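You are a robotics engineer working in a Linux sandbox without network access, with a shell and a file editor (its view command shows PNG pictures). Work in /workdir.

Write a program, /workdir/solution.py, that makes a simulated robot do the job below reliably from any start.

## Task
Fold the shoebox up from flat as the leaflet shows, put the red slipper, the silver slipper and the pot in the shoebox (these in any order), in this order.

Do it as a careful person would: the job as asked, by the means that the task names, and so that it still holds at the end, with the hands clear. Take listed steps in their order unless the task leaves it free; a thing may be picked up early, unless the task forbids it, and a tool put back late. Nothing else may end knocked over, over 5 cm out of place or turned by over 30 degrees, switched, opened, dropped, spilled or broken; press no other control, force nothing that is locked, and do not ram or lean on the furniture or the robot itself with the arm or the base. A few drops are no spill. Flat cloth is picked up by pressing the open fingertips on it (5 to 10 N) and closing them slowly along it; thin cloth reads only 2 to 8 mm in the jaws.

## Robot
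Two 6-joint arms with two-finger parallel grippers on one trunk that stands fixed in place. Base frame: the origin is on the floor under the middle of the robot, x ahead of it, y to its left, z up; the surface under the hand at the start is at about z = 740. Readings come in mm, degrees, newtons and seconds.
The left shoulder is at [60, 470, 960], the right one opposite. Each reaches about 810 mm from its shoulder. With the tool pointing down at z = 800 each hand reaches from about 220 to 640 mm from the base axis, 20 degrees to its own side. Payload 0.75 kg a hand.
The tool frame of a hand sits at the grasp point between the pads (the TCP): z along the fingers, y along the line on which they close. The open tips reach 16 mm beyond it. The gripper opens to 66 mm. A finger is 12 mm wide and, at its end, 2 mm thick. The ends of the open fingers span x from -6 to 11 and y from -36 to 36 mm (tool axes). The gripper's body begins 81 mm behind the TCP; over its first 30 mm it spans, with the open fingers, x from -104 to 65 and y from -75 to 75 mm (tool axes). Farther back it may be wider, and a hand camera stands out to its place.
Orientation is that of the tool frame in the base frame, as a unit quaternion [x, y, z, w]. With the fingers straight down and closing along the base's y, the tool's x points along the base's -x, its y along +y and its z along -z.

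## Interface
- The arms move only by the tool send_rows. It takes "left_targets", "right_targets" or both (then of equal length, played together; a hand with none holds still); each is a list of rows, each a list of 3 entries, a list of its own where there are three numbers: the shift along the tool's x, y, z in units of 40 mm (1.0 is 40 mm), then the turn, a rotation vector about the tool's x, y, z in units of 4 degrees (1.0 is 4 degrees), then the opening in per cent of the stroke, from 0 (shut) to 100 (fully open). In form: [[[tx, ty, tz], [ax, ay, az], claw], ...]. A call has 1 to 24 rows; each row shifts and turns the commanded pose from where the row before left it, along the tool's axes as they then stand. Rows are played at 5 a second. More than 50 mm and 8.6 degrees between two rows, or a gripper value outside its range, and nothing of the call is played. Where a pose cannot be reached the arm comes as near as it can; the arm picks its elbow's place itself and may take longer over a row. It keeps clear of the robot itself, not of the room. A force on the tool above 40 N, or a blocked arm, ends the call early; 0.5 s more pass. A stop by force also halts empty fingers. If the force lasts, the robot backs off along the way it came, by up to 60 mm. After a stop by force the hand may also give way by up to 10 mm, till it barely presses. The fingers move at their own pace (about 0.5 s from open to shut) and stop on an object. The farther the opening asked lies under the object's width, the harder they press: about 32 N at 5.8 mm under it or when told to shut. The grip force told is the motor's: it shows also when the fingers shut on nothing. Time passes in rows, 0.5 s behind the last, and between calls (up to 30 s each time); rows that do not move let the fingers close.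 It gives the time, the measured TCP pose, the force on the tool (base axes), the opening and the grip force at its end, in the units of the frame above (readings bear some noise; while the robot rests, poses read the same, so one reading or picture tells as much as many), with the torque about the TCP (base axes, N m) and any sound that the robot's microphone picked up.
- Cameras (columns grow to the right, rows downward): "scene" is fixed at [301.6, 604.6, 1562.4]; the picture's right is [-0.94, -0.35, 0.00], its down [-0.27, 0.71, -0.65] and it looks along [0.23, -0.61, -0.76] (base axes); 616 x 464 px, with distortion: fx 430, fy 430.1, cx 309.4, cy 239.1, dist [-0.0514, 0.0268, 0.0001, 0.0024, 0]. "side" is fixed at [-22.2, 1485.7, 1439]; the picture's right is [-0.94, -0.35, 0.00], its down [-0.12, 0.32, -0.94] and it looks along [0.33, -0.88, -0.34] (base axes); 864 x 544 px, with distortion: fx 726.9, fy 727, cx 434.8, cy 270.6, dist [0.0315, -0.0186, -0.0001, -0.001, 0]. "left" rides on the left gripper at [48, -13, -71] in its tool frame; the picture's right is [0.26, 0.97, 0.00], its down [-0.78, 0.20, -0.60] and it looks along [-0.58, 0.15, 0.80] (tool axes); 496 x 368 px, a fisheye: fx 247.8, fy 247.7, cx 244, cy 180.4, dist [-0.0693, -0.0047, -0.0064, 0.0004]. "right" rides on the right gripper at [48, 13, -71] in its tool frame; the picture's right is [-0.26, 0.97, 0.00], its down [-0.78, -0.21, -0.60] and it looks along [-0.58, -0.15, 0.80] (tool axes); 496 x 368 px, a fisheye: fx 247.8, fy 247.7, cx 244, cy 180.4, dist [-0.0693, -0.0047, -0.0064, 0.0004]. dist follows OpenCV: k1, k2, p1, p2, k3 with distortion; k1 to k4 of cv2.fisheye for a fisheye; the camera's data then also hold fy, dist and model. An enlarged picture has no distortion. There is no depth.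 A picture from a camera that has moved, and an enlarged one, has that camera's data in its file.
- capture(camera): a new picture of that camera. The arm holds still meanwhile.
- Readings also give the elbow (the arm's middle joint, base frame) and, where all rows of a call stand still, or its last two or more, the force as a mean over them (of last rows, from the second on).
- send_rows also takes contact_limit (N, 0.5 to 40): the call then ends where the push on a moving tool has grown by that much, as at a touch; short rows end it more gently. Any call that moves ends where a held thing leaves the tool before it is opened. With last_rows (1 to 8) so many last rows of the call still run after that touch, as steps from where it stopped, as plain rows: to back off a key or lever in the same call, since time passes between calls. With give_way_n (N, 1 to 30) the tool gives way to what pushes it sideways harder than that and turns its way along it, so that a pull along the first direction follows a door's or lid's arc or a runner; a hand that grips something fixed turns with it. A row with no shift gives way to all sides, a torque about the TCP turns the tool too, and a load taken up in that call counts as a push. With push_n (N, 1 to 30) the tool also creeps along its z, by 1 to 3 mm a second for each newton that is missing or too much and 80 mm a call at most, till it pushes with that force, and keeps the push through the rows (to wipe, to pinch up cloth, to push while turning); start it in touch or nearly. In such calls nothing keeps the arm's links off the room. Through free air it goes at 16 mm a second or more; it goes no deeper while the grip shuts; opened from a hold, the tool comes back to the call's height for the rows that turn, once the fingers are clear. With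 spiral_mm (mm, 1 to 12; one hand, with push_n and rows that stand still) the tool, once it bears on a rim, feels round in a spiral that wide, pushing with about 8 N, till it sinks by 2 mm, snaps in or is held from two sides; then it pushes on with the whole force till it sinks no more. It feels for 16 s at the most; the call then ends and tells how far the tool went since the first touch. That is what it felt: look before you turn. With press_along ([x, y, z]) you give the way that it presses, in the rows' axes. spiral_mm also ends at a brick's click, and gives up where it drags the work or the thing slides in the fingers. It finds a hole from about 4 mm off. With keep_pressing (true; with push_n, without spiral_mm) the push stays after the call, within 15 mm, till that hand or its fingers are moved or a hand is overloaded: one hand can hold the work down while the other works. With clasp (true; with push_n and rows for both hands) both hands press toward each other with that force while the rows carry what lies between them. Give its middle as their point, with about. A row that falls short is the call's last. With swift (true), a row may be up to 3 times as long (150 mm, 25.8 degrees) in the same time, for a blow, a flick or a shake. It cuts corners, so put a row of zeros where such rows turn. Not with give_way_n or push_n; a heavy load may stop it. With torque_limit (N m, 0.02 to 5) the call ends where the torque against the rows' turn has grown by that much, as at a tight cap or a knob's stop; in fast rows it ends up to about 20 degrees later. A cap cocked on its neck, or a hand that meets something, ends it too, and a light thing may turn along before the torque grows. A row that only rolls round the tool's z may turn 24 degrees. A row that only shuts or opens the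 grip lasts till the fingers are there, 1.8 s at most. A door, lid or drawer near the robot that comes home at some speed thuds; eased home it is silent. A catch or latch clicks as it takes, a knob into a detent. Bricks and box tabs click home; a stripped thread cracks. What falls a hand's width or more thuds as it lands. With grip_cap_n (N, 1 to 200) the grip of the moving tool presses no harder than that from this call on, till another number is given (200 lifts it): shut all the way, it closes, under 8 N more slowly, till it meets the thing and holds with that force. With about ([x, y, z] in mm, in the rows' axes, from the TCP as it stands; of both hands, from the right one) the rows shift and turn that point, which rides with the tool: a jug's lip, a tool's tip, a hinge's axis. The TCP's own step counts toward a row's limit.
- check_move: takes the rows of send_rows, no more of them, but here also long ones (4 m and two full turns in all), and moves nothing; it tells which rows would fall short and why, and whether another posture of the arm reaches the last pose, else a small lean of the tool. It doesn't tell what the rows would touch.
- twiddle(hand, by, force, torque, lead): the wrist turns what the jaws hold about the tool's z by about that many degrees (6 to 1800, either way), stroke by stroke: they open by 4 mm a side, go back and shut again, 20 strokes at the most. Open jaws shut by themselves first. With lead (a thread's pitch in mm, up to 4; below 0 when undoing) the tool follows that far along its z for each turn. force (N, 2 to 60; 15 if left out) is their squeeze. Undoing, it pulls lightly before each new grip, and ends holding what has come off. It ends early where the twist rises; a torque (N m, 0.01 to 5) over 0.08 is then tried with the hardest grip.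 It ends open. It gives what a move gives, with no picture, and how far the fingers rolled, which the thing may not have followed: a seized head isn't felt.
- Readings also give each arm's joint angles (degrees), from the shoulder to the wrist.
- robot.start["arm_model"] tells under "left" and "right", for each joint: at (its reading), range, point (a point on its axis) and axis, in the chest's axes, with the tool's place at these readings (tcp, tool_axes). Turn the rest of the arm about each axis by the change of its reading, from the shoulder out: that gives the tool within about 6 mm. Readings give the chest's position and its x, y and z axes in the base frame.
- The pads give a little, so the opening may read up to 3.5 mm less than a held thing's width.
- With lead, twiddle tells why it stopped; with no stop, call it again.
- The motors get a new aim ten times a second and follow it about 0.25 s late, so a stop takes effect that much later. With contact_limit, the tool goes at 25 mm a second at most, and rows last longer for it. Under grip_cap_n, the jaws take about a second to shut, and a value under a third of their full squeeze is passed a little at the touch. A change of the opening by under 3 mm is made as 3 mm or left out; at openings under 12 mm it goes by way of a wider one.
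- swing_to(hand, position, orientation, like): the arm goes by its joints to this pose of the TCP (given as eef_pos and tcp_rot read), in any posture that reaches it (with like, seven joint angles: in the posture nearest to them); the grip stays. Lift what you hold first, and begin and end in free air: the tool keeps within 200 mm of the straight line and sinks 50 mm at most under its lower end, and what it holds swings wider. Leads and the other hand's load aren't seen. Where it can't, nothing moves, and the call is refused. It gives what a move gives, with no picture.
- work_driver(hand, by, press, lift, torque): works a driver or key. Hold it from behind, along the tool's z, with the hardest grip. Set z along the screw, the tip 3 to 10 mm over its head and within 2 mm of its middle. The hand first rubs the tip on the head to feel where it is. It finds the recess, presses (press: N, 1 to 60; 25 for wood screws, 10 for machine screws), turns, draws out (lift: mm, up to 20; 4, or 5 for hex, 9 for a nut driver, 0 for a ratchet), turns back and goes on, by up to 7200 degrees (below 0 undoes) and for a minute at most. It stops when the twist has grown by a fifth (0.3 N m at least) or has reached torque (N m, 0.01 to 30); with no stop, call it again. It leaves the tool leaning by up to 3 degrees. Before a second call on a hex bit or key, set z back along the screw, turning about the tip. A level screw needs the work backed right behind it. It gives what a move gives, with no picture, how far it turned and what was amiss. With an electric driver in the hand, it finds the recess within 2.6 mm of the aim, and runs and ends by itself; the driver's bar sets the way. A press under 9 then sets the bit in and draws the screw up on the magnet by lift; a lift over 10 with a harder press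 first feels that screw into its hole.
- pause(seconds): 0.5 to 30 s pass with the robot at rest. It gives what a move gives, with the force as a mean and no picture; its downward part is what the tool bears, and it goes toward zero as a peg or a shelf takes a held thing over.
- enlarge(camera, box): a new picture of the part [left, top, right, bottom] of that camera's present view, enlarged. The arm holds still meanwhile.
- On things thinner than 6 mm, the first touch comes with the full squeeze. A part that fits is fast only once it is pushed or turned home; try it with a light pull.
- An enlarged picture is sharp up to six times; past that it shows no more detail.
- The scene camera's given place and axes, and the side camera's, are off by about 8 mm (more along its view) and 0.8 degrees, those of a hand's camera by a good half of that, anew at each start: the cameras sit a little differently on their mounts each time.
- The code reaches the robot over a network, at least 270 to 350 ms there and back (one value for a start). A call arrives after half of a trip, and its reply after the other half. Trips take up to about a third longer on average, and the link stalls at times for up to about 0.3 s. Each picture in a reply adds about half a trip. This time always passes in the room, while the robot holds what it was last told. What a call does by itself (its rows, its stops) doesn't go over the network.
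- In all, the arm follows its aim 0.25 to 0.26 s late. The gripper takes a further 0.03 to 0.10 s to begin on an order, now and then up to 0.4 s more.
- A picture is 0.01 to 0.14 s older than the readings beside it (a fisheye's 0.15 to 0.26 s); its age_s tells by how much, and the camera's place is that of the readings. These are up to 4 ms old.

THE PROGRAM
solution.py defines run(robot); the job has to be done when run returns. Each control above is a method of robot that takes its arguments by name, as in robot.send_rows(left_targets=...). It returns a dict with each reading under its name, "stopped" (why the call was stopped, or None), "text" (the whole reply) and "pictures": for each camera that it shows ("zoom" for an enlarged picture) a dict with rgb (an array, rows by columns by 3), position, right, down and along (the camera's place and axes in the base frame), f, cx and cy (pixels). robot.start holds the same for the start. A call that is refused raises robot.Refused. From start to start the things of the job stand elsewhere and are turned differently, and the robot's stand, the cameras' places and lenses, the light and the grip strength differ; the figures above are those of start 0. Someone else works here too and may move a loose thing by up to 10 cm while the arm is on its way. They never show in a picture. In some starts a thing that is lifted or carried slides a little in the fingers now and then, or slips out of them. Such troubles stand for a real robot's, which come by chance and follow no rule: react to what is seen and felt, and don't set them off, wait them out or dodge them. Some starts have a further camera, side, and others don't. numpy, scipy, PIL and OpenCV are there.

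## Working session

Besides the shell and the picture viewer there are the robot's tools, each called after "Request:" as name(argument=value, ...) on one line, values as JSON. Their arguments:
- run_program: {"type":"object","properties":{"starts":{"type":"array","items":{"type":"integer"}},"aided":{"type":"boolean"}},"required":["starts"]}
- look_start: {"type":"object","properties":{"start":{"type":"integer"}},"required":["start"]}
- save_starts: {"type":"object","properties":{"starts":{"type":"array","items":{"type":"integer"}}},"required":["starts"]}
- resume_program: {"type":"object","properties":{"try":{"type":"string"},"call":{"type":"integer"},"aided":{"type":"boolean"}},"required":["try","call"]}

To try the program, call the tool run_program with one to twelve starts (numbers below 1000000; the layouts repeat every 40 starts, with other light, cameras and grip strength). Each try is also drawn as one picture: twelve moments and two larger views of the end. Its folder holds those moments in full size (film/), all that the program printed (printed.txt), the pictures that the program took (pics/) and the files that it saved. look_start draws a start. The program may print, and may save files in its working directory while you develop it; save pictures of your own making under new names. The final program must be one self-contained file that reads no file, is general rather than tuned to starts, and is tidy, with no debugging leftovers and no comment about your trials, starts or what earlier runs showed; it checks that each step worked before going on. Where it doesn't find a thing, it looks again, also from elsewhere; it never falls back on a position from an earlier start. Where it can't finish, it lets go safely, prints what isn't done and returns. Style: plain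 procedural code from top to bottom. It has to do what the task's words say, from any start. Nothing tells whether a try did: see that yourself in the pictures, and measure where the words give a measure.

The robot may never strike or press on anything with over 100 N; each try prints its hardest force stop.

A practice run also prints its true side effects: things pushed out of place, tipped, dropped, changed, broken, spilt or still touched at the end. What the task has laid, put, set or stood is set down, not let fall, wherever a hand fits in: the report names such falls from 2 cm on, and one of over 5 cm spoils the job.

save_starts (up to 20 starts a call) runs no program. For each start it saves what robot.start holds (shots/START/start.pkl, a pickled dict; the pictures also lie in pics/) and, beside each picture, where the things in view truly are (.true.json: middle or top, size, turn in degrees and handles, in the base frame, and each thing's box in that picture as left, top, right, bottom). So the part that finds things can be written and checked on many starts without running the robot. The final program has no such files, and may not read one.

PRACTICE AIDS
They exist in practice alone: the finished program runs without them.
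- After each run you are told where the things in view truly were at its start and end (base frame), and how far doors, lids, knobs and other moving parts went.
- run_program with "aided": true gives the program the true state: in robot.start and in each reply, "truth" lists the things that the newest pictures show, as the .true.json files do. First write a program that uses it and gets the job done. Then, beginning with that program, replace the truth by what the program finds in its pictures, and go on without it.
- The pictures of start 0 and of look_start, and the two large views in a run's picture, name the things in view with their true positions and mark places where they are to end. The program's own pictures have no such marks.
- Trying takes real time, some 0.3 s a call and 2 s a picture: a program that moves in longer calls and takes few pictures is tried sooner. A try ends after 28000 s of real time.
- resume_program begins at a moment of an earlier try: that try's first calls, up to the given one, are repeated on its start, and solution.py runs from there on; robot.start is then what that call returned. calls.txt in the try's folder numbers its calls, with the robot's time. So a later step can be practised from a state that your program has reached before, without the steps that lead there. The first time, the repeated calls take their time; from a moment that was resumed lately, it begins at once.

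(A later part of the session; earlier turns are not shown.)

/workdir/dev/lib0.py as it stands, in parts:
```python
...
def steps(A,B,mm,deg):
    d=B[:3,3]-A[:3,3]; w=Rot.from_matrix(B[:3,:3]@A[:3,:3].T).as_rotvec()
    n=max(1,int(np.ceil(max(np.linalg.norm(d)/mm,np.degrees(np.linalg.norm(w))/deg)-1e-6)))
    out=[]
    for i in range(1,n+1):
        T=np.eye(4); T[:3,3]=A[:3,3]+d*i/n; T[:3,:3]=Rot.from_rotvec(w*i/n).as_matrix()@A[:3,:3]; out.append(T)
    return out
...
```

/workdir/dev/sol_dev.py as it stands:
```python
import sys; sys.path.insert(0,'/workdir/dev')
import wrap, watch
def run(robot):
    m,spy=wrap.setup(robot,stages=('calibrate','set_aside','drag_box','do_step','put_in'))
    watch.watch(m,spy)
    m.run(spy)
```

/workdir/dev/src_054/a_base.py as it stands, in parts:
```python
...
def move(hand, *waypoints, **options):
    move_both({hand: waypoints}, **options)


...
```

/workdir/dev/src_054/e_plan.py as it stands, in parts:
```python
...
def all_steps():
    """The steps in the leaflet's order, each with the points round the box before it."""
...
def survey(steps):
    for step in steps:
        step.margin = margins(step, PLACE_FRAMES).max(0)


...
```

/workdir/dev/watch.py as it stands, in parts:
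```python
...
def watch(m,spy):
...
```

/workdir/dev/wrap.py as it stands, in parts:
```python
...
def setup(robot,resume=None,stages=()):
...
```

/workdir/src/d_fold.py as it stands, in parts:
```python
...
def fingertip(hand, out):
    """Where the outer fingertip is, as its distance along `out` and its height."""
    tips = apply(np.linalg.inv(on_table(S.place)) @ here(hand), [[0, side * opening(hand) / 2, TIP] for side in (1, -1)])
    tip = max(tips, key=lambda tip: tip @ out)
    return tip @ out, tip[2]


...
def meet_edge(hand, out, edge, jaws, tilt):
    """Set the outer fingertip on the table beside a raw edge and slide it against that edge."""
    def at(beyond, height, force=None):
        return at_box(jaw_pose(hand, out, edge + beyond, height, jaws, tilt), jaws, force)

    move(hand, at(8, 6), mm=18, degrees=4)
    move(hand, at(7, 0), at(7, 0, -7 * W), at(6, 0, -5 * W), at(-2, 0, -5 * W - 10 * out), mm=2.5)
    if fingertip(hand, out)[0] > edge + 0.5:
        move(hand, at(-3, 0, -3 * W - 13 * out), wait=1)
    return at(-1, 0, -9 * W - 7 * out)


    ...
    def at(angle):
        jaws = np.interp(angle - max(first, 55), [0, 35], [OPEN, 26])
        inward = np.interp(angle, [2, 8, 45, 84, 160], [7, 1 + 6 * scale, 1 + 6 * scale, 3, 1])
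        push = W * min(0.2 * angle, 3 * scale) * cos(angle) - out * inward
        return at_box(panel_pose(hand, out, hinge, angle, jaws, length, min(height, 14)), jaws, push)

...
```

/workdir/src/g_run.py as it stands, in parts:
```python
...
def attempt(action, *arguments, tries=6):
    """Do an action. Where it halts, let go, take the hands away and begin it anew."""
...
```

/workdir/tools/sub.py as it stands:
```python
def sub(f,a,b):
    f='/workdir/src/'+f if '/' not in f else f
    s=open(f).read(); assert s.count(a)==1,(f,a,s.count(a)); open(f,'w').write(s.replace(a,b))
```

Request:
run_program(starts=[2017], aided=true)

```text
start 2017: the program ran to its end; ended at 613 s after 298 calls; force stops 6, the hardest at 40 N; side effects: none; picture: runs/069_start2017/film.png
truly, at the start (base frame, mm): shoebox middle [280.0, 46.0, 741.0], turned 85.0 degrees; red slipper middle [348.0, 356.0, 758.0], turned -121.0 degrees; shoebox inside top [276.0, 47.0, 742.0], turned 85.0 degrees; silver slipper middle [296.0, -268.0, 758.0], turned -4.0 degrees; pot middle [426.0, -240.0, 759.0], turned -64.0 degrees; shoebox right outer wall middle [292.0, 180.0, 741.0], turned to 0.0 degrees (shut 90.0, open 0.0); shoebox right front ear middle [395.0, 175.0, 741.0], turned to 0.0 degrees (shut 90.0, open 0.0); shoebox right wall top middle [295.0, 211.0, 741.0], turned to 0.0 degrees (shut 90.0, open 0.0); shoebox front wall middle [385.0, 37.0, 741.0], turned to 0.0 degrees (shut 90.0, open 0.0); shoebox right inner wall middle [298.0, 241.0, 741.0], turned to 0.0 degrees (shut 90.0, open 0.0); shoebox right back ear middle [190.0, 193.0, 741.0], turned to 0.0 degrees (shut 90.0, open 0.0); shoebox back wall middle [176.0, 56.0, 741.0], turned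 to -0.0 degrees (shut 90.0, open 0.0); shoebox left inner wall middle [263.0, -149.0, 741.0], turned to 0.0 degrees (shut 90.0, open 0.0); shoebox left wall top middle [266.0, -118.0, 741.0], turned to 0.0 degrees (shut 90.0, open 0.0); shoebox leaflet middle [607.0, 87.0, 873.0], turned -92.0 degrees; shoebox left front ear middle [371.0, -100.0, 741.0], turned to 0.0 degrees (shut 90.0, open 0.0)
truly, at the end (base frame, mm): shoebox middle [366.0, -96.0, 741.0], turned 111.0 degrees; red slipper middle [348.0, 356.0, 758.0], turned -121.0 degrees; shoebox inside top [362.0, -98.0, 742.0], turned 111.0 degrees; silver slipper middle [296.0, -426.0, 758.0], turned -5.0 degrees; pot middle [469.0, -370.0, 759.0], turned -65.0 degrees; shoebox left back ear middle [318.0, -262.0, 741.0], turned to -0.0 degrees (shut 90.0, open 0.0); shoebox left inner wall middle [435.0, -279.0, 742.0], turned to -0.0 degrees (shut 90.0, open 0.0); shoebox left wall top middle [425.0, -251.0, 741.0], turned to 0.6 degrees (shut 90.0, open 0.0); shoebox left outer wall middle [414.0, -222.0, 741.0], turned to 0.2 degrees (shut 90.0, open 0.0); shoebox left front ear middle [503.0, -184.0, 768.0], turned to -36.7 degrees (shut 90.0, open 0.0); shoebox back wall middle [268.0, -133.0, 741.0], turned to 0.9 degrees (shut 90.0, open 0.0); shoebox right inner wall middle [296.0, 87.0, 741.0], turned to -0.0 degrees (shut 90.0, open 0.0); shoebox right front ear middle [410.0, 61.0, 768.0], turned to -36.8 degrees (shut 90.0, open 0.0); shoebox front wall middle [437.0, -69.0, 770.0], turned to 89.1 degrees (shut 90.0, open 0.0); shoebox right wall top middle [307.0, 58.0, 741.0], turned to 0.6 degrees (shut 90.0, open 0.0); shoebox right outer wall middle [318.0, 29.0, 741.0], turned to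 0.1 degrees (shut 90.0, open 0.0)
truly, parts that move: shoebox right outer wall turns from 90 (shut) to 0 (open) degrees: 0 at the start, -0.1 to 0.4 on the way, 0.1 at the end; shoebox right front ear turns from 90 (shut) to 0 (open) degrees: 0 at the start, -73.1 to 0 on the way, -36.8 at the end; shoebox right wall top turns from 90 (shut) to 0 (open) degrees: 0 at the start, 0 to 0.8 on the way, 0.6 at the end; shoebox front wall turns from 90 (shut) to 0 (open) degrees: 0 at the start, 0 to 162.6 on the way, 89.1 at the end; shoebox right inner wall turns from 90 (shut) to 0 (open) degrees: 0 at the start, 0 to 0 on the way, -0 at the end; shoebox right back ear turns from 90 (shut) to 0 (open) degrees: 0 at the start, 0 to 0 on the way, 0 at the end; shoebox back wall turns from 90 (shut) to 0 (open) degrees: -0 at the start, -0 to 3.4 on the way, 0.9 at the end; shoebox left inner wall turns from 90 (shut) to 0 (open) degrees: 0 at the start, 0 to 0 on the way, -0 at the end
Not done: folding the shoebox, putting the red slipper in it, putting the silver slipper in it, putting the pot in it. Stopped in row 9 (right hand): the force on the tool passed its limit at 40 n (the readings are from after the stop); the commanded pose is now the measured one.
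```

```bash
cd /workdir; sed -n '/> do_step the back/,$p' runs/069_start2017/log.txt | grep -v "swin  *$\|capt  *$" | cut -c1-200 | head -120
```

```text
> do_step the back wall @80 [280 46 174.9] 
> drag_box [320.  50.  10.] @80 [280 46 174.9] 
#81 184s press_on:1100  L[-1  0  2] F[ 3  1 -1] o2.9/0   
#83 187s press_on:1100  R[ 1 -0  2] F[-1  0 -3] o3.8/0   
#84 189s press_on:1100 swin [280_46_174.8]  
#85 191s press_on:1102  L[-1  0  2] F[ 2 -1  3] o2.9/0 R[-1 -0  2] F[1 2 3] o3.8/0   
#86 193s press_on:1103  L[-1  0  0] F[ 1 -0 10] o2.9/0 R[-1 -2  0] F[-0 -3 13] o4.1/0 [280_47_174.9]  
#87 197s drag_box:1369  L[0 1 1] F[ 2 -1 -3] o2.9/0 R[-4 -0 -0] F[-13  -8  20] o4.1/3 [325_51_-172.3] LWT=1  
#88 200s drag_box:1370  L[-1  1 -1] F[-1  0 -7] o2.9/0 R[-0 -2 -1] F[-1 -1 -4] o3.8/0 [326_52_-172.1]  
< drag_box @88 -> None est [320.  50.  10.] [326 52 -172.1] LWT=1
#90 203s picture_of_box:921  L[0 0 0] F[ 2 -2 -5] o65.8/0   
  box 1v None q=1.00 at [323.1  53.4   7.8] err [90.4 10.5 -0.1] 
#94 210s press_on:1102  R[-1  1  2] F[1 3 3] o3.8/0   
#95 212s press_on:1103  R[-1 -1 -1] F[-1 -1 16] o3.8/0 [326_52_-172.3]  
  box 1v None q=1.00 at [323.3  53.5   7.8] err [90.6 11.   0. ] 
#97 214s loosen_edge:1122  L[-1  1 -0] F[ 7 -4  0] o61.8/0   
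#99 218s meet_edge:1111  L[-0  0  1] F[ 3 -1  3] o61.8/0   
#100 221s meet_edge:1112  L[-1  4 -0] F[18 -7 -2] o63.2/4 [324_53_-171.3]  
#101 224s loosen_edge:1125  L[-2  4 -0] F[13 -5  2] o62.6/2 [324_53_-171.4] FW=3  
#102 226s loosen_edge:1126  L[-0  0 -1] F[-9  7  2] o66.1/0 FW=1  
#103 227s meet_edge:1111  L[-1 -1 -0] F[-10   7   2] o66.1/0   
#104 230s meet_edge:1112  L[-1  1 -0] F[17 -6 -2] o66.1/0 [323_53_-171.0]  
#105 231s raise_panel:1137  L[-2  1  0] F[-3  9  2] o66.1/0   
#106 236s raise_panel:1152  L[34  4 30] F[10 -8 -2] o26.7/1 [322_54_-170.4] FW=96  
#107 239s raise_panel:1152  L[ 4 -1  7] F[ 3  1 14] o26.4/0 FW=146 LFE=-14 RFE=-14  
#108 240s fold_wall:1162  L[ 2 -1  4] F[ 2 -2 14] o26.4/1 FW=152 LFE=-30 RFE=-30  
#109 241s fold_wall:1162  L[-0 -1 -1] F[ 2 -5 13] o27.0/2 FW=160 LFE=-59 RFE=-59  
#110 242s fold_wall:1162  L[-1 -1 -3] F[ 3 -6 11] o26.7/2 FW=163 LFE=-73 RFE=-73  
#111 246s fold_wall:1166  L[-0  0  0] F[-8  7  2] o26.4/0 FW=90 LFE=-37 RFE=-37  
#112 247s picture_of_box:921  L[-0  1  0] F[-1  1 -6] o26.4/0   
#113 249s picture_of_box:921  L[1 1 2] F[-1  1 -4] o66.1/0   
  box 1v back q=1.07 at [319.8  55.6   9.2] err [83.6 14.6 -0.5] FW=0(90) BW=89(0) LFE=0(-37) LBE=-39(0)
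< do_step @115 -> None est [319.8  55.6   9.2] [322 54 -170.4] FW=90 LFE=-37 RFE=-37 LWT=1
> do_step the front wall @115 [322 54 -170.4] FW=90 LFE=-37 RFE=-37 LWT=1
> drag_box [ 360. -100.   20.] @115 [322 54 -170.4] FW=90 LFE=-37 RFE=-37 LWT=1
#117 257s drag_box:1360  R[-1  1 -1] F[-0 -1 -5] o3.8/0 [323_54_-170.6]  
#119 261s press_on:1100  L[1 0 2] F[-1 -0 -5] o3.8/0   
#122 267s press_on:1102  L[-0 -1  2] F[ 2 -1  3] o3.8/0 R[0 0 1] F[2 2 3] o3.8/0   
#123 269s press_on:1103  L[-1 -1  0] F[ 0  3 13] o4.1/1 R[-1 -1 -0] F[ 2  0 15] o3.8/0   
#124 274s drag_box:1369  L[ 0 10 -1] F[-5 13 14] o4.1/0 R[-4  5  0] F[3 7 2] o3.8/0 [361_-88_-161.4] RWT=1  
#125 276s drag_box:1369  L[ 1  2 -0] F[-5 12 13] o4.1/0 R[-2 -2  1] F[1 4 2] o3.8/0 [362_-95_-161.4] FW=89  
#126 278s drag_box:1370  L[-0  1 -2] F[-1  1 -6] o3.8/0 R[ 0 -1 -1] F[-2 -0 -5] o3.8/0 [361_-95_-160.9]  
< drag_box @126 -> None est [ 360. -100.   20.] [361 -95 -160.9] FW=89 LFE=-37 RFE=-37 LWT=1 RWT=1
#127 281s see_box:1550 swin [361_-95_-160.8]  
#128 282s picture_of_box:921  R[ 1 -1  1] F[-1 -0 -4] o65.8/0   
  box 1v None q=0.95 at [359.4 -94.2  19.2] err [ 162.6 -283.7   -0. ] FW=0(89) BW=88(0) RFE=0(-37) RBE=-39(0)
#132 289s press_on:1102  L[-1 -2  2] F[ 3 -2  3] o3.8/0   
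#133 291s press_on:1103  L[-1 -1 -3] F[ 2 -2 13] o3.8/0 [361_-95_-161.1]  
  box 1v None q=0.95 at [359.3 -93.9  19.1] err [ 162.4 -283.2    0.1] FW=0(89) BW=88(0) RFE=0(-37) RBE=-38(0)
#135 294s loosen_edge:1122  R[1 1 4] F[ 0  0 -4] o61.8/0   
#137 298s meet_edge:1111  R[-1  0  1] F[2 2 3] o61.8/0   
#138 300s meet_edge:1112  R[-7 -1  1] F[-21 -13  23] o64.7/10 [361_-95_-161.4]  
#139 302s meet_edge:1114  R[4 2 2] F[-12  -9   8] o62.9/4 [365_-94_-159.4]  
#140 305s loosen_edge:1125  R[5 2 0] F[-6 -4  8] o61.8/0 [365_-94_-159.8]  
#141 306s loosen_edge:1126  R[0 1 1] F[ 6  6 -4] o65.8/0   
#142 308s meet_edge:1111  R[0 1 0] F[ 4  7 -4] o65.8/0   
#143 311s meet_edge:1112  R[-9 -2  1] F[0 1 5] o66.1/1  STOP stopped in row 9 (right hand): the force on the tool passed its limit at 40 N (the readings are from 
< do_step @143 HALTED stopped in row 9 (right hand): the force on the tool passed its limit at 40 N (the readings are from [365 -94 -159.8] FW=89 LFE=-37 RFE=-37 LWT=1
#144 312s let_go:346  L[ 1  1 -2] F[-3  5 16] o3.8/0 [365_-94_-159.7]  
#145 313s let_go:346  R[-0 -0  0] F[1 2 2] o65.8/0   
#146 316s let_go:347  R[-1 -2 -2] F[ 0 -2 -5] o65.8/0   
#147 318s let_go:346  L[ 1 -1 -2] F[-9 12  4] o3.8/0 [365_-95_-159.8]  
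#148 320s let_go:347  L[-2  1 -7] F[-1  1 -5] o3.8/0 [365_-94_-159.5]  
> do_step the front wall @150 [365 -94 -159.5] FW=89 LFE=-37 RFE=-37 LWT=1
  box 1v front q=0.95 at [363.1 -92.4  20.6] err [ 169.9 -280.8    0.1] FW=0(89) BW=88(0) RFE=0(-37) RBE=-39(0)
> set_aside red slipper @152 [365 -94 -159.5] FW=89 LFE=-37 RFE=-37 LWT=1
#154 332s look_down:884  L[-1  1 -0] F[ 5 -2 -1] o66.1/0   
#155 334s look_down:884 swin [365_-94_-159.6]  
  found red slipper [345.  358.1] 329 s=1.13 inbox [141.6 428.1] err [134.4 619.6] -0
< set_aside @156 -> None est [363.1 -92.4  20.6] [365 -94 -159.6] FW=89 LFE=-37 RFE=-37 LWT=1
> set_aside silver slipper @156 [365 -94 -159.6] FW=89 LFE=-37 RFE=-37 LWT=1
#157 338s look_down:883 swin [365_-94_-159.5]  
  found silver slipper [ 294.  -425.4] 81 s=0.98 inbox [-181.8 -287.4] err [  32.1 -945.9] -4
< set_aside @159 -> None est [363.1 -92.4  20.6] [365 -94 -159.5] FW=89 LFE=-37 RFE=-37 LWT=1
> set_aside pot @159 [365 -94 -159.5] FW=89 LFE=-37 RFE=-37 LWT=1
  found pot [ 467.5 -367.9] 2 s=1.00 inbox [   0.9 -294.7] err [ 378.6 -832.3] -23
< set_aside @161 -> None est [363.1 -92.4  20.6] [365 -94 -159.5] FW=89 LFE=-37 RFE=-37 LWT=1
#162 347s press_on:1100  L[-0  0 -0] F[ 6 -1 -0] o3.8/0   
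#164 352s press_on:1102  L[-0 -2  1] F[ 1 -1  3] o3.8/0   
#165 354s press_on:1103  L[-1 -1 -2] F[ 5 -8 16] o3.8/0   
  box 1v None q=0.94 at [363.  -93.1  20.7] err [ 169.9 -281.6    0.1] FW=0(89) BW=88(0) RFE=0(-37) RBE=-39(0)
#168 358s loosen_edge:1122  R[-0  1  1] F[ 6  3 -1] o61.8/0   
#170 362s meet_edge:1111  R[ 0  1 -0] F[2 3 4] o61.8/0 [365_-94_-159.7]  
#171 364s meet_edge:1112  R[-8 -2  1] F[2 2 5] o66.1/0 [365_-94_-159.5] STOP stopped in row 9 (right hand): the force on the tool passed its limit at 40 N (the readings are from 
< do_step @171 HALTED stopped in row 9 (right hand): the force on the tool passed its limit at 40 N (the readings are from [365 -94 -159.5] FW=89 LFE=-37 RFE=-37 LWT=1
#172 366s let_go:346  L[-1 -1 -2] F[ 6 -8 16] o3.8/0   
#173 367s let_go:346  R[ 0 -0  0] F[1 1 1] o66.1/0   
#174 370s let_go:347  R[-2 -2 -3] F[-1 -1 -5] o66.1/0   
#175 371s let_go:346  L[-1 -2 -2] F[-2  3  2] o3.8/0   
#176 374s let_go:347  L[-3  2 -6] F[-1 -0 -5] o3.8/0 [364_-93_-159.5]  
> do_step the front wall @178 [364 -93 -159.5] FW=89 LFE=-37 RFE=-37 LWT=1
  box 1v front q=0.93 at [363.1 -92.   20.5] err [ 169.  -279.5   -0.1] FW=2(89) BW=89(0) RFE=0(-37) RBE=-38(0)
> set_aside red slipper @180 [364 -93 -159.5] FW=89 LFE=-37 RFE=-37 LWT=1
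#182 386s look_down:884  L[-1  1 -0] F[ 5 -2 -1] o65.5/0   
#183 388s look_down:884 swin [364_-93_-159.6]  
  found red slipper [344.9 357.8] 330 s=1.14 inbox [140.1 427.8] err [134.3 619.3] 1
< set_aside @184 -> None est [363.1 -92.   20.5] [364 -93 -159.6] FW=89 LFE=-37 RFE=-37 LWT=1
> set_aside silver slipper @184 [364 -93 -159.6] FW=89 LFE=-37 RFE=-37 LWT=1
#185 391s look_down:883 swin [364_-93_-159.5]  
  found silver slipper [ 293.6 -424.8] 81 s=1.00 inbox [-181.5 -287.5] err [  31.7 -945.3] -4
< set_aside @187 -> None est [363.1 -92.   20.5] [364 -93 -159.5] FW=89 LFE=-37 RFE=-37 LWT=1
> set_aside pot @187 [364 -93 -159.5] FW=89 LFE=-37 RFE=-37 LWT=1
  found pot [ 467.5 -367.7] -8 s=1.00 inbox [   1.4 -294.8] err [ 378.6 -832.1] -33
< set_aside @189 -> None est [363.1 -92.   20.5] [364 -93 -159.5] FW=89 LFE=-37 RFE=-37 LWT=1
#190 401s press_on:1100  L[-0  0 -0] F[ 3  0 -2] o2.9/0   
#192 406s press_on:1102  L[-1 -0  1] F[-1  1  2] o2.9/0   
#193 408s press_on:1103  L[-2  0 -3] F[-0  2 15] o2.9/0   
  box 1v None q=0.95 at [363.2 -92.2  20.5] err [ 169.  -279.7   -0. ] FW=2(89) BW=89(0) RFE=0(-37) RBE=-39(0)
#196 412s loosen_edge:1122  R[0 1 1] F[ 9  4 -0] o62.1/0   
#198 416s meet_edge:1111  R[-1  1 -0] F[1 1 3] o62.1/0   
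#199 419s meet_edge:1112  R[-1  1  2] F[-15 -11  14] o63.5/5 [364_-93_-159.3]  
#200 422s loosen_edge:1125  R[0 1 1] F[-14 -11  15] o62.9/3 BW=3  
#201 423s loosen_edge:1126  R[1 0 0] F[ 6  6 -5] o66.1/0 BW=1  
#202 425s meet_edge:1111  R[0 0 1] F[ 4  7 -4] o66.1/0   
#203 428s meet_edge:1112  R[-6 -1  2] F[0 2 3] o66.1/0  STOP stopped in row 9 (right hand): the force on the tool passed its limit at 40 N (the readings are from 
< do_step @203 HALTED stopped in row 9 (right hand): the force on the tool passed its limit at 40 N (the readings are from [364 -93 -159.3] FW=89 BW=1 LFE=-37 RFE=-37
#204 429s let_go:346  L[-1  1 -3] F[ 2 -1 22] o2.9/0 [364_-93_-159.4]  
#205 430s let_go:346  R[-0 -0  0] F[ 0  1 -1] o66.1/0   
#206 433s let_go:347  R[-1 -1 -2] F[-2 -1 -5] o66.1/0   
#207 434s let_go:346  L[-1 -1 -2] F[-7 10  5] o2.9/0 [365_-94_-159.5]  
```

```bash
cd /workdir; grep "meet_edge" runs/069_start2017/log.txt | cut -c1-90 | tail -22; cat > /tmp/t8.py <<'E'
import glob,re,numpy as np,collections
rows=collections.defaultdict(list)
for f in sorted(glob.glob('/workdir/runs/0[456]*_start*/log.txt')):
    run=f.split('/')[-2]
    if run[:3] not in ('047','048','051','052','060','061','064','069'): continue
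    step=None; prev=None;k=0
    for l in open(f):
        if l.startswith('> do_step'): step=l.split('@')[0][10:].strip(); k=0
        mm=re.match(r'#(\d+) \d+s meet_edge:(\d+)\s+([LR])\[(.*?)\] F\[(.*?)\] o([\d.]+)/(\d+)(.*)',l)
        if mm:
            line=int(mm[2])
            if prev and int(mm[1])==prev[0]+1 and line==prev[1]+1:
                e=np.array(mm[4].split(),float);F=np.array(mm[5].split(),float)
                rows[step,mm[3],k%2].append((run,mm[1],e,F,int(mm[7]),'STOP' in mm[8])); k+=1
            prev=(int(mm[1]),line)
for key in sorted(rows):
    R=rows[key]; Fz=np.array([r[3][2] for r in R if not r[5]]); Fh=np.array([np.hypot(*r[3][:2]) for r in R if not r[5]]); g=np.array([r[4] for r in R])
    print(key,len(R),'stops',sum(r[5] for r in R),'Fz',np.percentile(Fz,[10,50,90,100]).round(),'Fh',np.percentile(Fh,[10,50,90,100]).round(),'grip',np.percentile(g,[50,90,100]))
for key in sorted(rows):
    if 'front' in key[0]:
        print(key)
        for r in sorted(rows[key],key=lambda r:-np.linalg.norm(r[3])-99*r[5])[:10]: print('  ',r)
E
python /tmp/t8.py
```

```text
#100 221s meet_edge:1112  L[-1  4 -0] F[18 -7 -2] o63.2/4 [324_53_-171.3]  
#103 227s meet_edge:1111  L[-1 -1 -0] F[-10   7   2] o66.1/0   
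#104 230s meet_edge:1112  L[-1  1 -0] F[17 -6 -2] o66.1/0 [323_53_-171.0]  
#137 298s meet_edge:1111  R[-1  0  1] F[2 2 3] o61.8/0   
#138 300s meet_edge:1112  R[-7 -1  1] F[-21 -13  23] o64.7/10 [361_-95_-161.4]  
#139 302s meet_edge:1114  R[4 2 2] F[-12  -9   8] o62.9/4 [365_-94_-159.4]  
#142 308s meet_edge:1111  R[0 1 0] F[ 4  7 -4] o65.8/0   
#143 311s meet_edge:1112  R[-9 -2  1] F[0 1 5] o66.1/1  STOP stopped in row 9 (right hand)
#170 362s meet_edge:1111  R[ 0  1 -0] F[2 3 4] o61.8/0 [365_-94_-159.7]  
#171 364s meet_edge:1112  R[-8 -2  1] F[2 2 5] o66.1/0 [365_-94_-159.5] STOP stopped in ro
#198 416s meet_edge:1111  R[-1  1 -0] F[1 1 3] o62.1/0   
#199 419s meet_edge:1112  R[-1  1  2] F[-15 -11  14] o63.5/5 [364_-93_-159.3]  
#202 425s meet_edge:1111  R[0 0 1] F[ 4  7 -4] o66.1/0   
#203 428s meet_edge:1112  R[-6 -1  2] F[0 2 3] o66.1/0  STOP stopped in row 9 (right hand)
#230 479s meet_edge:1111  R[ 0 -0 -0] F[1 2 3] o62.1/0   
#231 482s meet_edge:1112  R[-7 -3  1] F[-10  -7  13] o66.1/0 [364_-93_-159.3] STOP stopped
#258 533s meet_edge:1111  R[ 0  0 -0] F[2 2 3] o62.1/0   
#259 536s meet_edge:1112  R[-2  0  1] F[-14 -11  15] o63.5/5   
#262 542s meet_edge:1111  R[ 1 -0  0] F[ 5  7 -5] o65.8/0   
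#263 545s meet_edge:1112  R[-8 -2  1] F[0 2 7] o66.1/1  STOP stopped in row 9 (right hand)
#290 595s meet_edge:1111  R[-1  0  1] F[2 1 3] o61.8/0   
#291 598s meet_edge:1112  R[-8 -3  1] F[2 2 4] o66.1/0  STOP stopped in row 9 (right hand)
('the back wall', 'L', 0) 5 stops 0 Fz [-3. -2. -1.  0.] Fh [17. 19. 19. 19.] grip [4. 4. 4.]
('the back wall', 'L', 1) 5 stops 0 Fz [-4. -2. -1. -1.] Fh [17. 18. 19. 19.] grip [1.  1.6 2. ]
('the back wall', 'R', 0) 28 stops 0 Fz [-2. -1.  0.  2.] Fh [16. 19. 22. 23.] grip [4. 5. 5.]
('the back wall', 'R', 1) 28 stops 0 Fz [-3. -2. -1.  0.] Fh [18. 21. 23. 24.] grip [1.  1.3 2. ]
('the front wall', 'L', 0) 28 stops 0 Fz [ 7.  8. 10. 12.] Fh [18. 19. 22. 23.] grip [4.5 5.  6. ]
('the front wall', 'L', 1) 28 stops 0 Fz [ 8.  9. 11. 13.] Fh [17. 20. 22. 23.] grip [0. 1. 2.]
('the front wall', 'R', 0) 10 stops 3 Fz [ 8. 11. 18. 23.] Fh [17. 19. 23. 25.] grip [ 4.5  5.5 10. ]
('the front wall', 'R', 1) 7 stops 3 Fz [ 8.  9. 17. 21.] Fh [17. 18. 20. 20.] grip [0.  1.4 2. ]
('the left end wall', 'L', 0) 32 stops 0 Fz [10. 12. 15. 17.] Fh [16. 19. 22. 23.] grip [5. 6. 7.]
('the left end wall', 'L', 1) 32 stops 0 Fz [ 9. 12. 16. 17.] Fh [16. 19. 21. 21.] grip [0. 1. 2.]
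('the right end wall', 'R', 0) 32 stops 0 Fz [ 9. 11. 16. 18.] Fh [14. 16. 19. 21.] grip [4. 5. 6.]
('the right end wall', 'R', 1) 32 stops 0 Fz [ 7. 11. 17. 19.] Fh [13. 16. 19. 20.] grip [1. 1. 2.]
('the front wall', 'L', 0)
   ('061_start36', '122', array([-1., -0.,  1.]), array([-16.,  15.,  11.]), 5, False)
   ('061_start1015', '130', array([ 1.,  1., -1.]), array([-14.,  18.,   9.]), 5, False)
   ('047_start46', '132', array([1., 1., 0.]), array([-15.,  16.,   9.]), 5, False)
   ('061_start19', '149', array([-0., -0., -0.]), array([-15.,  16.,   9.]), 5, False)
   ('047_start54', '128', array([-0., -1.,  1.]), array([-16.,  14.,  10.]), 5, False)
   ('052_start74', '117', array([ 1.,  1., -1.]), array([-14.,  17.,   6.]), 5, False)
   ('064_start2000', '137', array([1., 1., 1.]), array([-15.,  14.,  10.]), 5, False)
   ('047_start47', '130', array([-0.,  0., -0.]), array([-15.,  14.,   9.]), 5, False)
   ('047_start55', '130', array([ 1., -0., -0.]), array([-14.,  15.,   9.]), 4, False)
   ('061_start88', '261', array([-0.,  0., -1.]), array([-14.,  15.,   8.]), 4, False)
('the front wall', 'L', 1)
   ('061_start1076', '176', array([-1., -1.,  2.]), array([-16.,  14.,  13.]), 0, False)
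   ('052_start73', '129', array([-0.,  1., -0.]), array([-15.,  16.,  11.]), 0, False)
   ('061_start1064', '123', array([1., 0., 2.]), array([-15.,  16.,  11.]), 1, False)
   ('048_start63', '133', array([ 0.,  1., -1.]), array([-14.,  18.,   9.]), 1, False)
   ('064_start2000', '141', array([ 1., -1.,  1.]), array([-16.,  14.,  11.]), 1, False)
   ('048_start56', '123', array([ 0., -1.,  1.]), array([-14.,  16.,  10.]), 1, False)
   ('061_start1015', '134', array([ 0.,  0., -1.]), array([-14.,  17.,   8.]), 0, False)
   ('061_start19', '153', array([0., 2., 0.]), array([-15.,  16.,   8.]), 0, False)
   ('047_start55', '134', array([1., 2., 0.]), array([-15.,  15.,   9.]), 1, False)
   ('047_start47', '134', array([ 0.,  1., -0.]), array([-14.,  15.,  10.]), 0, False)
('the front wall', 'R', 0)
   ('069_start2017', '231', array([-7., -3.,  1.]), array([-10.,  -7.,  13.]), 0, True)
   ('069_start2017', '171', array([-8., -2.,  1.]), array([2., 2., 5.]), 0, True)
   ('069_start2017', '291', array([-8., -3.,  1.]), array([2., 2., 4.]), 0, True)
   ('069_start2017', '138', array([-7., -1.,  1.]), array([-21., -13.,  23.]), 10, False)
   ('048_start66', '141', array([-0.,  0.,  1.]), array([-14., -17.,  10.]), 5, False)
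   ('069_start2017', '199', array([-1.,  1.,  2.]), array([-15., -11.,  14.]), 5, False)
   ('069_start2017', '259', array([-2.,  0.,  1.]), array([-14., -11.,  15.]), 5, False)
   ('047_start60', '126', array([1., 2., 2.]), array([-14., -14.,   9.]), 4, False)
   ('047_start57', '162', array([1., 1., 1.]), array([-13., -10.,  11.]), 5, False)
   ('047_start58', '119', array([ 1., -1., -0.]), array([-13., -11.,   6.]), 4, False)
('the front wall', 'R', 1)
   ('069_start2017', '263', array([-8., -2.,  1.]), array([0., 2., 7.]), 1, True)
   ('069_start2017', '143', array([-9., -2.,  1.]), array([0., 1., 5.]), 1, True)
   ('069_start2017', '203', array([-6., -1.,  2.]), array([0., 2., 3.]), 0, True)
   ('047_start57', '166', array([-1.,  0.,  1.]), array([-17., -10.,  21.]), 2, False)
   ('047_start60', '130', array([1., 2., 2.]), array([-13., -14.,   9.]), 0, False)
   ('047_start58', '123', array([ 0., -1., -0.]), array([-13., -12.,   7.]), 0, False)
   ('048_start66', '145', array([-1.,  1.,  1.]), array([-12., -11.,   9.]), 0, False)
```

```bash
cd /workdir; python - <<'E'
import sys; sys.path.insert(0,'tools')
from sub import sub
sub('d_fold.py','''    """Set the outer fingertip on the table beside a raw edge and slide it against that edge."""''','''    """Set the outer fingertip on the table beside a raw edge and slide it against that edge.
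    Pushed away from its arm, the fingertip may wedge on the table; then it is eased up till it slides."""''')
sub('d_fold.py','''at(6, 0, -5 * W), at(-2, 0, -5 * W - 10 * out), mm=2.5)
''','''at(6, 0, -5 * W), at(0, 0, -5 * W - 8 * out), mm=2.5)
    for press in (2, -1, -4, -7):
        if fingertip(hand, out)[0] > edge + 3:
            move(hand, at(0, 0, -press * W - 8 * out))
    move(hand, at(-2, 0, -5 * W - 10 * out))
''')
E
ls runs/069_start2017/state_01*; cat > solution.py <<'E'
import sys, glob; sys.path.insert(0,'/workdir/dev')
import wrap, watch, numpy as np
def run(robot):
    m,spy=wrap.setup(robot,resume=('069_start2017',115),stages=('do_step','drag_box'))
    watch.watch(m,spy); m.S.G=np.eye(4)
    S=m.S; F=dict(S.folds); S.folds={k:0. for k in F}; steps=m.all_steps(); S.folds=F; m.survey(steps)
    m.attempt(m.do_step,steps[1:],tries=2)
E
```

```text
runs/069_start2017/state_0115.pkl
runs/069_start2017/state_0126.pkl
runs/069_start2017/state_0150.pkl
runs/069_start2017/state_0152.pkl
runs/069_start2017/state_0156.pkl
runs/069_start2017/state_0159.pkl
runs/069_start2017/state_0161.pkl
runs/069_start2017/state_0178.pkl
runs/069_start2017/state_0180.pkl
runs/069_start2017/state_0184.pkl
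runs/069_start2017/state_0187.pkl
runs/069_start2017/state_0189.pkl
```

Request:
resume_program(try="069_start2017", call=115, aided=true)

```text
start 2017: the program ran to its end; ended at 335 s after 42 calls; force stops 0; side effects: shoebox is still touched; picture: runs/070_start2017/film.png
truly, at the start (base frame, mm): shoebox middle [280.0, 46.0, 741.0], turned 85.0 degrees; red slipper middle [348.0, 356.0, 758.0], turned -121.0 degrees; shoebox inside top [276.0, 47.0, 742.0], turned 85.0 degrees; silver slipper middle [296.0, -268.0, 758.0], turned -4.0 degrees; pot middle [426.0, -240.0, 759.0], turned -64.0 degrees; shoebox right outer wall middle [292.0, 180.0, 741.0], turned to 0.0 degrees (shut 90.0, open 0.0); shoebox right front ear middle [395.0, 175.0, 741.0], turned to 0.0 degrees (shut 90.0, open 0.0); shoebox right wall top middle [295.0, 211.0, 741.0], turned to 0.0 degrees (shut 90.0, open 0.0); shoebox front wall middle [385.0, 37.0, 741.0], turned to 0.0 degrees (shut 90.0, open 0.0); shoebox right inner wall middle [298.0, 241.0, 741.0], turned to 0.0 degrees (shut 90.0, open 0.0); shoebox right back ear middle [190.0, 193.0, 741.0], turned to 0.0 degrees (shut 90.0, open 0.0); shoebox back wall middle [176.0, 56.0, 741.0], turned to -0.0 degrees (shut 90.0, open 0.0); shoebox left inner wall middle [263.0, -149.0, 741.0], turned to 0.0 degrees (shut 90.0, open 0.0); shoebox left wall top middle [266.0, -118.0, 741.0], turned to 0.0 degrees (shut 90.0, open 0.0); shoebox leaflet middle [607.0, 87.0, 873.0], turned -92.0 degrees; shoebox left front ear middle [371.0, -100.0, 741.0], turned to 0.0 degrees (shut 90.0, open 0.0)
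truly, at the end (base frame, mm): shoebox middle [365.0, -94.0, 741.0], turned 110.0 degrees; red slipper middle [348.0, 356.0, 758.0], turned -121.0 degrees; shoebox inside top [361.0, -95.0, 742.0], turned 110.0 degrees; silver slipper middle [296.0, -426.0, 758.0], turned -5.0 degrees; pot middle [469.0, -370.0, 759.0], turned -65.0 degrees; shoebox front wall middle [436.0, -68.0, 770.0], turned to 89.5 degrees (shut 90.0, open 0.0); shoebox right outer wall middle [319.0, 32.0, 741.0], turned to 0.0 degrees (shut 90.0, open 0.0); shoebox right front ear middle [411.0, 62.0, 768.0], turned to -36.9 degrees (shut 90.0, open 0.0); shoebox back wall middle [292.0, -121.0, 770.0], turned to 87.6 degrees (shut 90.0, open 0.0); shoebox right wall top middle [308.0, 61.0, 741.0], turned to 1.0 degrees (shut 90.0, open 0.0); shoebox left front ear middle [501.0, -184.0, 768.0], turned to -36.9 degrees (shut 90.0, open 0.0); shoebox left outer wall middle [411.0, -220.0, 741.0], turned to 0.0 degrees (shut 90.0, open 0.0); shoebox right back ear middle [229.0, -4.0, 767.0], turned to -34.5 degrees (shut 90.0, open 0.0); shoebox right inner wall middle [298.0, 90.0, 742.0], turned to -0.0 degrees (shut 90.0, open 0.0); shoebox left back ear middle [319.0, -251.0, 767.0], turned to -34.5 degrees (shut 90.0, open 0.0); shoebox left wall top middle [422.0, -249.0, 741.0], turned to 0.8 degrees (shut 90.0, open 0.0)
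truly, parts that move: shoebox right outer wall turns from 90 (shut) to 0 (open) degrees: 0 at the start, -0.1 to 0.1 on the way, 0 at the end; shoebox right front ear turns from 90 (shut) to 0 (open) degrees: 0 at the start, -73.1 to 0 on the way, -36.9 at the end; shoebox right wall top turns from 90 (shut) to 0 (open) degrees: 0 at the start, 0 to 1 on the way, 1 at the end; shoebox front wall turns from 90 (shut) to 0 (open) degrees: 0 at the start, 0 to 162.6 on the way, 89.5 at the end; shoebox right inner wall turns from 90 (shut) to 0 (open) degrees: 0 at the start, 0 to 0 on the way, -0 at the end; shoebox right back ear turns from 90 (shut) to 0 (open) degrees: 0 at the start, -71.4 to 0 on the way, -34.5 at the end; shoebox back wall turns from 90 (shut) to 0 (open) degrees: -0 at the start, -0 to 161.5 on the way, 87.6 at the end; shoebox left inner wall turns from 90 (shut) to 0 (open) degrees: 0 at the start, 0 to 0 on the way, -0 at the end
```

```bash
cd /workdir; grep -v "swin  *$\|capt  *$" runs/070_start2017/log.txt | cut -c1-160 | head -70
```

```text
> do_step the front wall @115 [322 54 -170.4] FW=90 LFE=-37 RFE=-37 LWT=1
> drag_box [ 360. -100.   20.] @115 [322 54 -170.4] FW=90 LFE=-37 RFE=-37 LWT=1
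#116 255s drag_box:1365 swin [322_54_-170.4] FW=90 LFE=-37 RFE=-37 LWT=1  
#117 257s drag_box:1365  R[-1  1 -1] F[ 0 -1 -5] o3.8/0 [323_54_-170.6]  
#119 261s press_on:1100  L[2 0 2] F[ 5 -2 -2] o3.8/0   
#122 268s press_on:1102  L[-0 -1  2] F[ 1 -2  4] o3.8/0 R[-1  1  1] F[2 3 2] o3.8/0   
#123 269s press_on:1103  L[-1 -1  0] F[ 0  2 19] o4.3/1 R[-1 -0 -0] F[-1 -1  7] o3.8/0 RWT=1  
#124 275s drag_box:1374  L[ 0 10 -1] F[-4 11 14] o4.1/0 R[-4  5  1] F[5 6 3] o3.8/0 [360_-88_-161.7]  
#125 276s drag_box:1374  L[ 1  3 -1] F[-5 12 15] o4.1/0 R[-1 -2  0] F[3 6 1] o3.8/0 [362_-95_-160.9]  
#126 279s drag_box:1375  L[-0  1 -2] F[-0  1 -6] o3.8/0 R[ 1 -1 -1] F[-1 -2 -5] o3.8/0   
< drag_box @126 -> None est [ 360. -100.   20.] [362 -95 -160.9] FW=90 LFE=-37 RFE=-37 LWT=1 RWT=1
#128 283s picture_of_box:921  R[ 1 -1  1] F[ 1  0 -4] o65.8/0   
  box 1v None q=0.95 at [360.3 -94.4  19.2] err [ -1.9   0.6 180.1] FW=0(90) BW=88(0) RFE=0(-37) RBE=-39(0)
#132 290s press_on:1102  L[-1 -2  2] F[ 3 -0  3] o3.8/0   
#133 292s press_on:1103  L[-2 -1 -2] F[-2  2 14] o3.8/0   
  box 1v None q=0.95 at [360.5 -94.3  19.2] err [ -1.7   0.7 180.1] FW=0(90) BW=89(0) RFE=0(-37) RBE=-39(0)
#135 294s loosen_edge:1127  R[2 0 4] F[ 2  1 -3] o61.8/0   
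#137 298s meet_edge:1112  R[-1  0  1] F[1 2 3] o61.8/0   
#138 301s meet_edge:1113  R[-5 -1  1] F[-18 -12  20] o64.1/7   
#139 302s meet_edge:1116  R[1 1 1] F[-11  -9  10] o62.6/4   
#140 303s meet_edge:1117  R[-0  1  2] F[-14  -9  14] o63.2/5   
#141 306s loosen_edge:1130  R[1 1 1] F[-12  -9  12] o62.6/3 [362_-95_-160.8] BW=3  
#142 308s loosen_edge:1131  R[1 0 0] F[ 6  6 -5] o65.5/0 [363_-95_-160.8] BW=1  
#143 309s meet_edge:1112  R[1 1 1] F[ 5  5 -5] o65.5/0   
#144 311s meet_edge:1113  R[-6 -2  1] F[-24 -18  26] o66.1/2   
#145 312s meet_edge:1116  R[-3 -1  2] F[-17 -12  21] o66.1/2   
#146 314s meet_edge:1116  R[1 2 2] F[-12  -9  12] o66.1/2 [363_-95_-160.6]  
#147 315s meet_edge:1117  R[-0  1  2] F[-13  -8  15] o66.1/1   
#148 316s raise_panel:1142  R[1 2 2] F[-2  1  7] o66.1/2 [363_-95_-160.4]  
#149 322s raise_panel:1157  R[-33 -11  27] F[-8 -6  2] o26.1/1 [365_-94_-160.0] BW=95  
#150 324s raise_panel:1157  R[-3 -1  4] F[-11 -10  17] o26.7/4 BW=151 LBE=-25 RBE=-25  
#151 325s fold_wall:1167  R[-1 -0 -0] F[-4 -2 13] o25.8/1 BW=158 LBE=-54 RBE=-54  
#152 326s fold_wall:1167  R[-1 -0 -2] F[-2 -0 11] o25.5/0 BW=162 LBE=-71 RBE=-71  
#153 329s fold_wall:1171  R[-1 -1  0] F[ 5  7 -3] o25.5/0 BW=88 LBE=-34 RBE=-34  
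#154 331s picture_of_box:921  R[-1 -1 -2] F[-1 -2 -6] o25.5/0   
#155 332s picture_of_box:921  R[-0 -1  1] F[ 0  1 -4] o65.5/0   
  box 1v front q=0.95 at [363.3 -92.7  20. ] err [ -1.5   1.3 180. ] FW=88 BW=89 RFE=-36 RBE=-38
< do_step @157 -> None est [363.3 -92.7  20. ] [365 -94 -160.0] FW=90 BW=88 LFE=-37 LBE=-34 RFE=-37 RBE=-34 LWT=1 RWT=1
```

```bash
cd /workdir; python - <<'E'
import sys; sys.path.insert(0,'tools')
from sub import sub
sub('d_fold.py','''at(6, 0, -5 * W), at(0, 0, -5 * W - 8 * out), mm=2.5)
    for press in (2, -1, -4, -7):
        if fingertip(hand, out)[0] > edge + 3:
            move(hand, at(0, 0, -press * W - 8 * out))
    move(hand, at(-2, 0, -5 * W - 10 * out))
''','''at(6, 0, -5 * W), at(1.5, 0, -5 * W - 7 * out), mm=2.5)
    press = 5
    while press > -7 and fingertip(hand, out)[0] > edge + 3.5:
        press -= 3
        move(hand, at(1.5, 0, -press * W - 8 * out))
    move(hand, at(-2, 0, -max(press, 2) * W - 10 * out), mm=2.5)
''')
E
sed -n '/^def meet_edge/,/^def loosen/p' src/d_fold.py; cp dev/sol_dev.py solution.py; cat tools/sm.sh
```

```text
def meet_edge(hand, out, edge, jaws, tilt):
    """Set the outer fingertip on the table beside a raw edge and slide it against that edge.
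    Pushed away from its arm, the fingertip may wedge on the table; then it is eased up till it slides."""
    def at(beyond, height, force=None):
        return at_box(jaw_pose(hand, out, edge + beyond, height, jaws, tilt), jaws, force)

    move(hand, at(8, 6), mm=18, degrees=4)
    move(hand, at(7, 0), at(7, 0, -7 * W), at(6, 0, -5 * W), at(1.5, 0, -5 * W - 7 * out), mm=2.5)
    press = 5
    while press > -7 and fingertip(hand, out)[0] > edge + 3.5:
        press -= 3
        move(hand, at(1.5, 0, -press * W - 8 * out))
    move(hand, at(-2, 0, -max(press, 2) * W - 10 * out), mm=2.5)
    if fingertip(hand, out)[0] > edge + 0.5:
        move(hand, at(-3, 0, -3 * W - 13 * out), wait=1)
    return at(-1, 0, -9 * W - 7 * out)


def loosen_edge(hand, out, edge):
#!/bin/bash
# summary of stages
for d in /workdir/runs/$1_start*; do echo "== $(basename $d) $(grep '^#' $d/log.txt | tail -1 | cut -d' ' -f1,2)"; grep -E 'HALTED|STOP|click|PRINT|thud|REFUSED|out of reach' $d/log.txt | grep -v 'held thing' | sed -E 's/ +/ /g; s/; the commanded.*//; s/stopped in //' | cut -c1-${2:-170}; grep '^<' $d/log.txt | tail -1 | sed -E 's/.*est//; s/ +/ /g' | cut -c1-170; done
```

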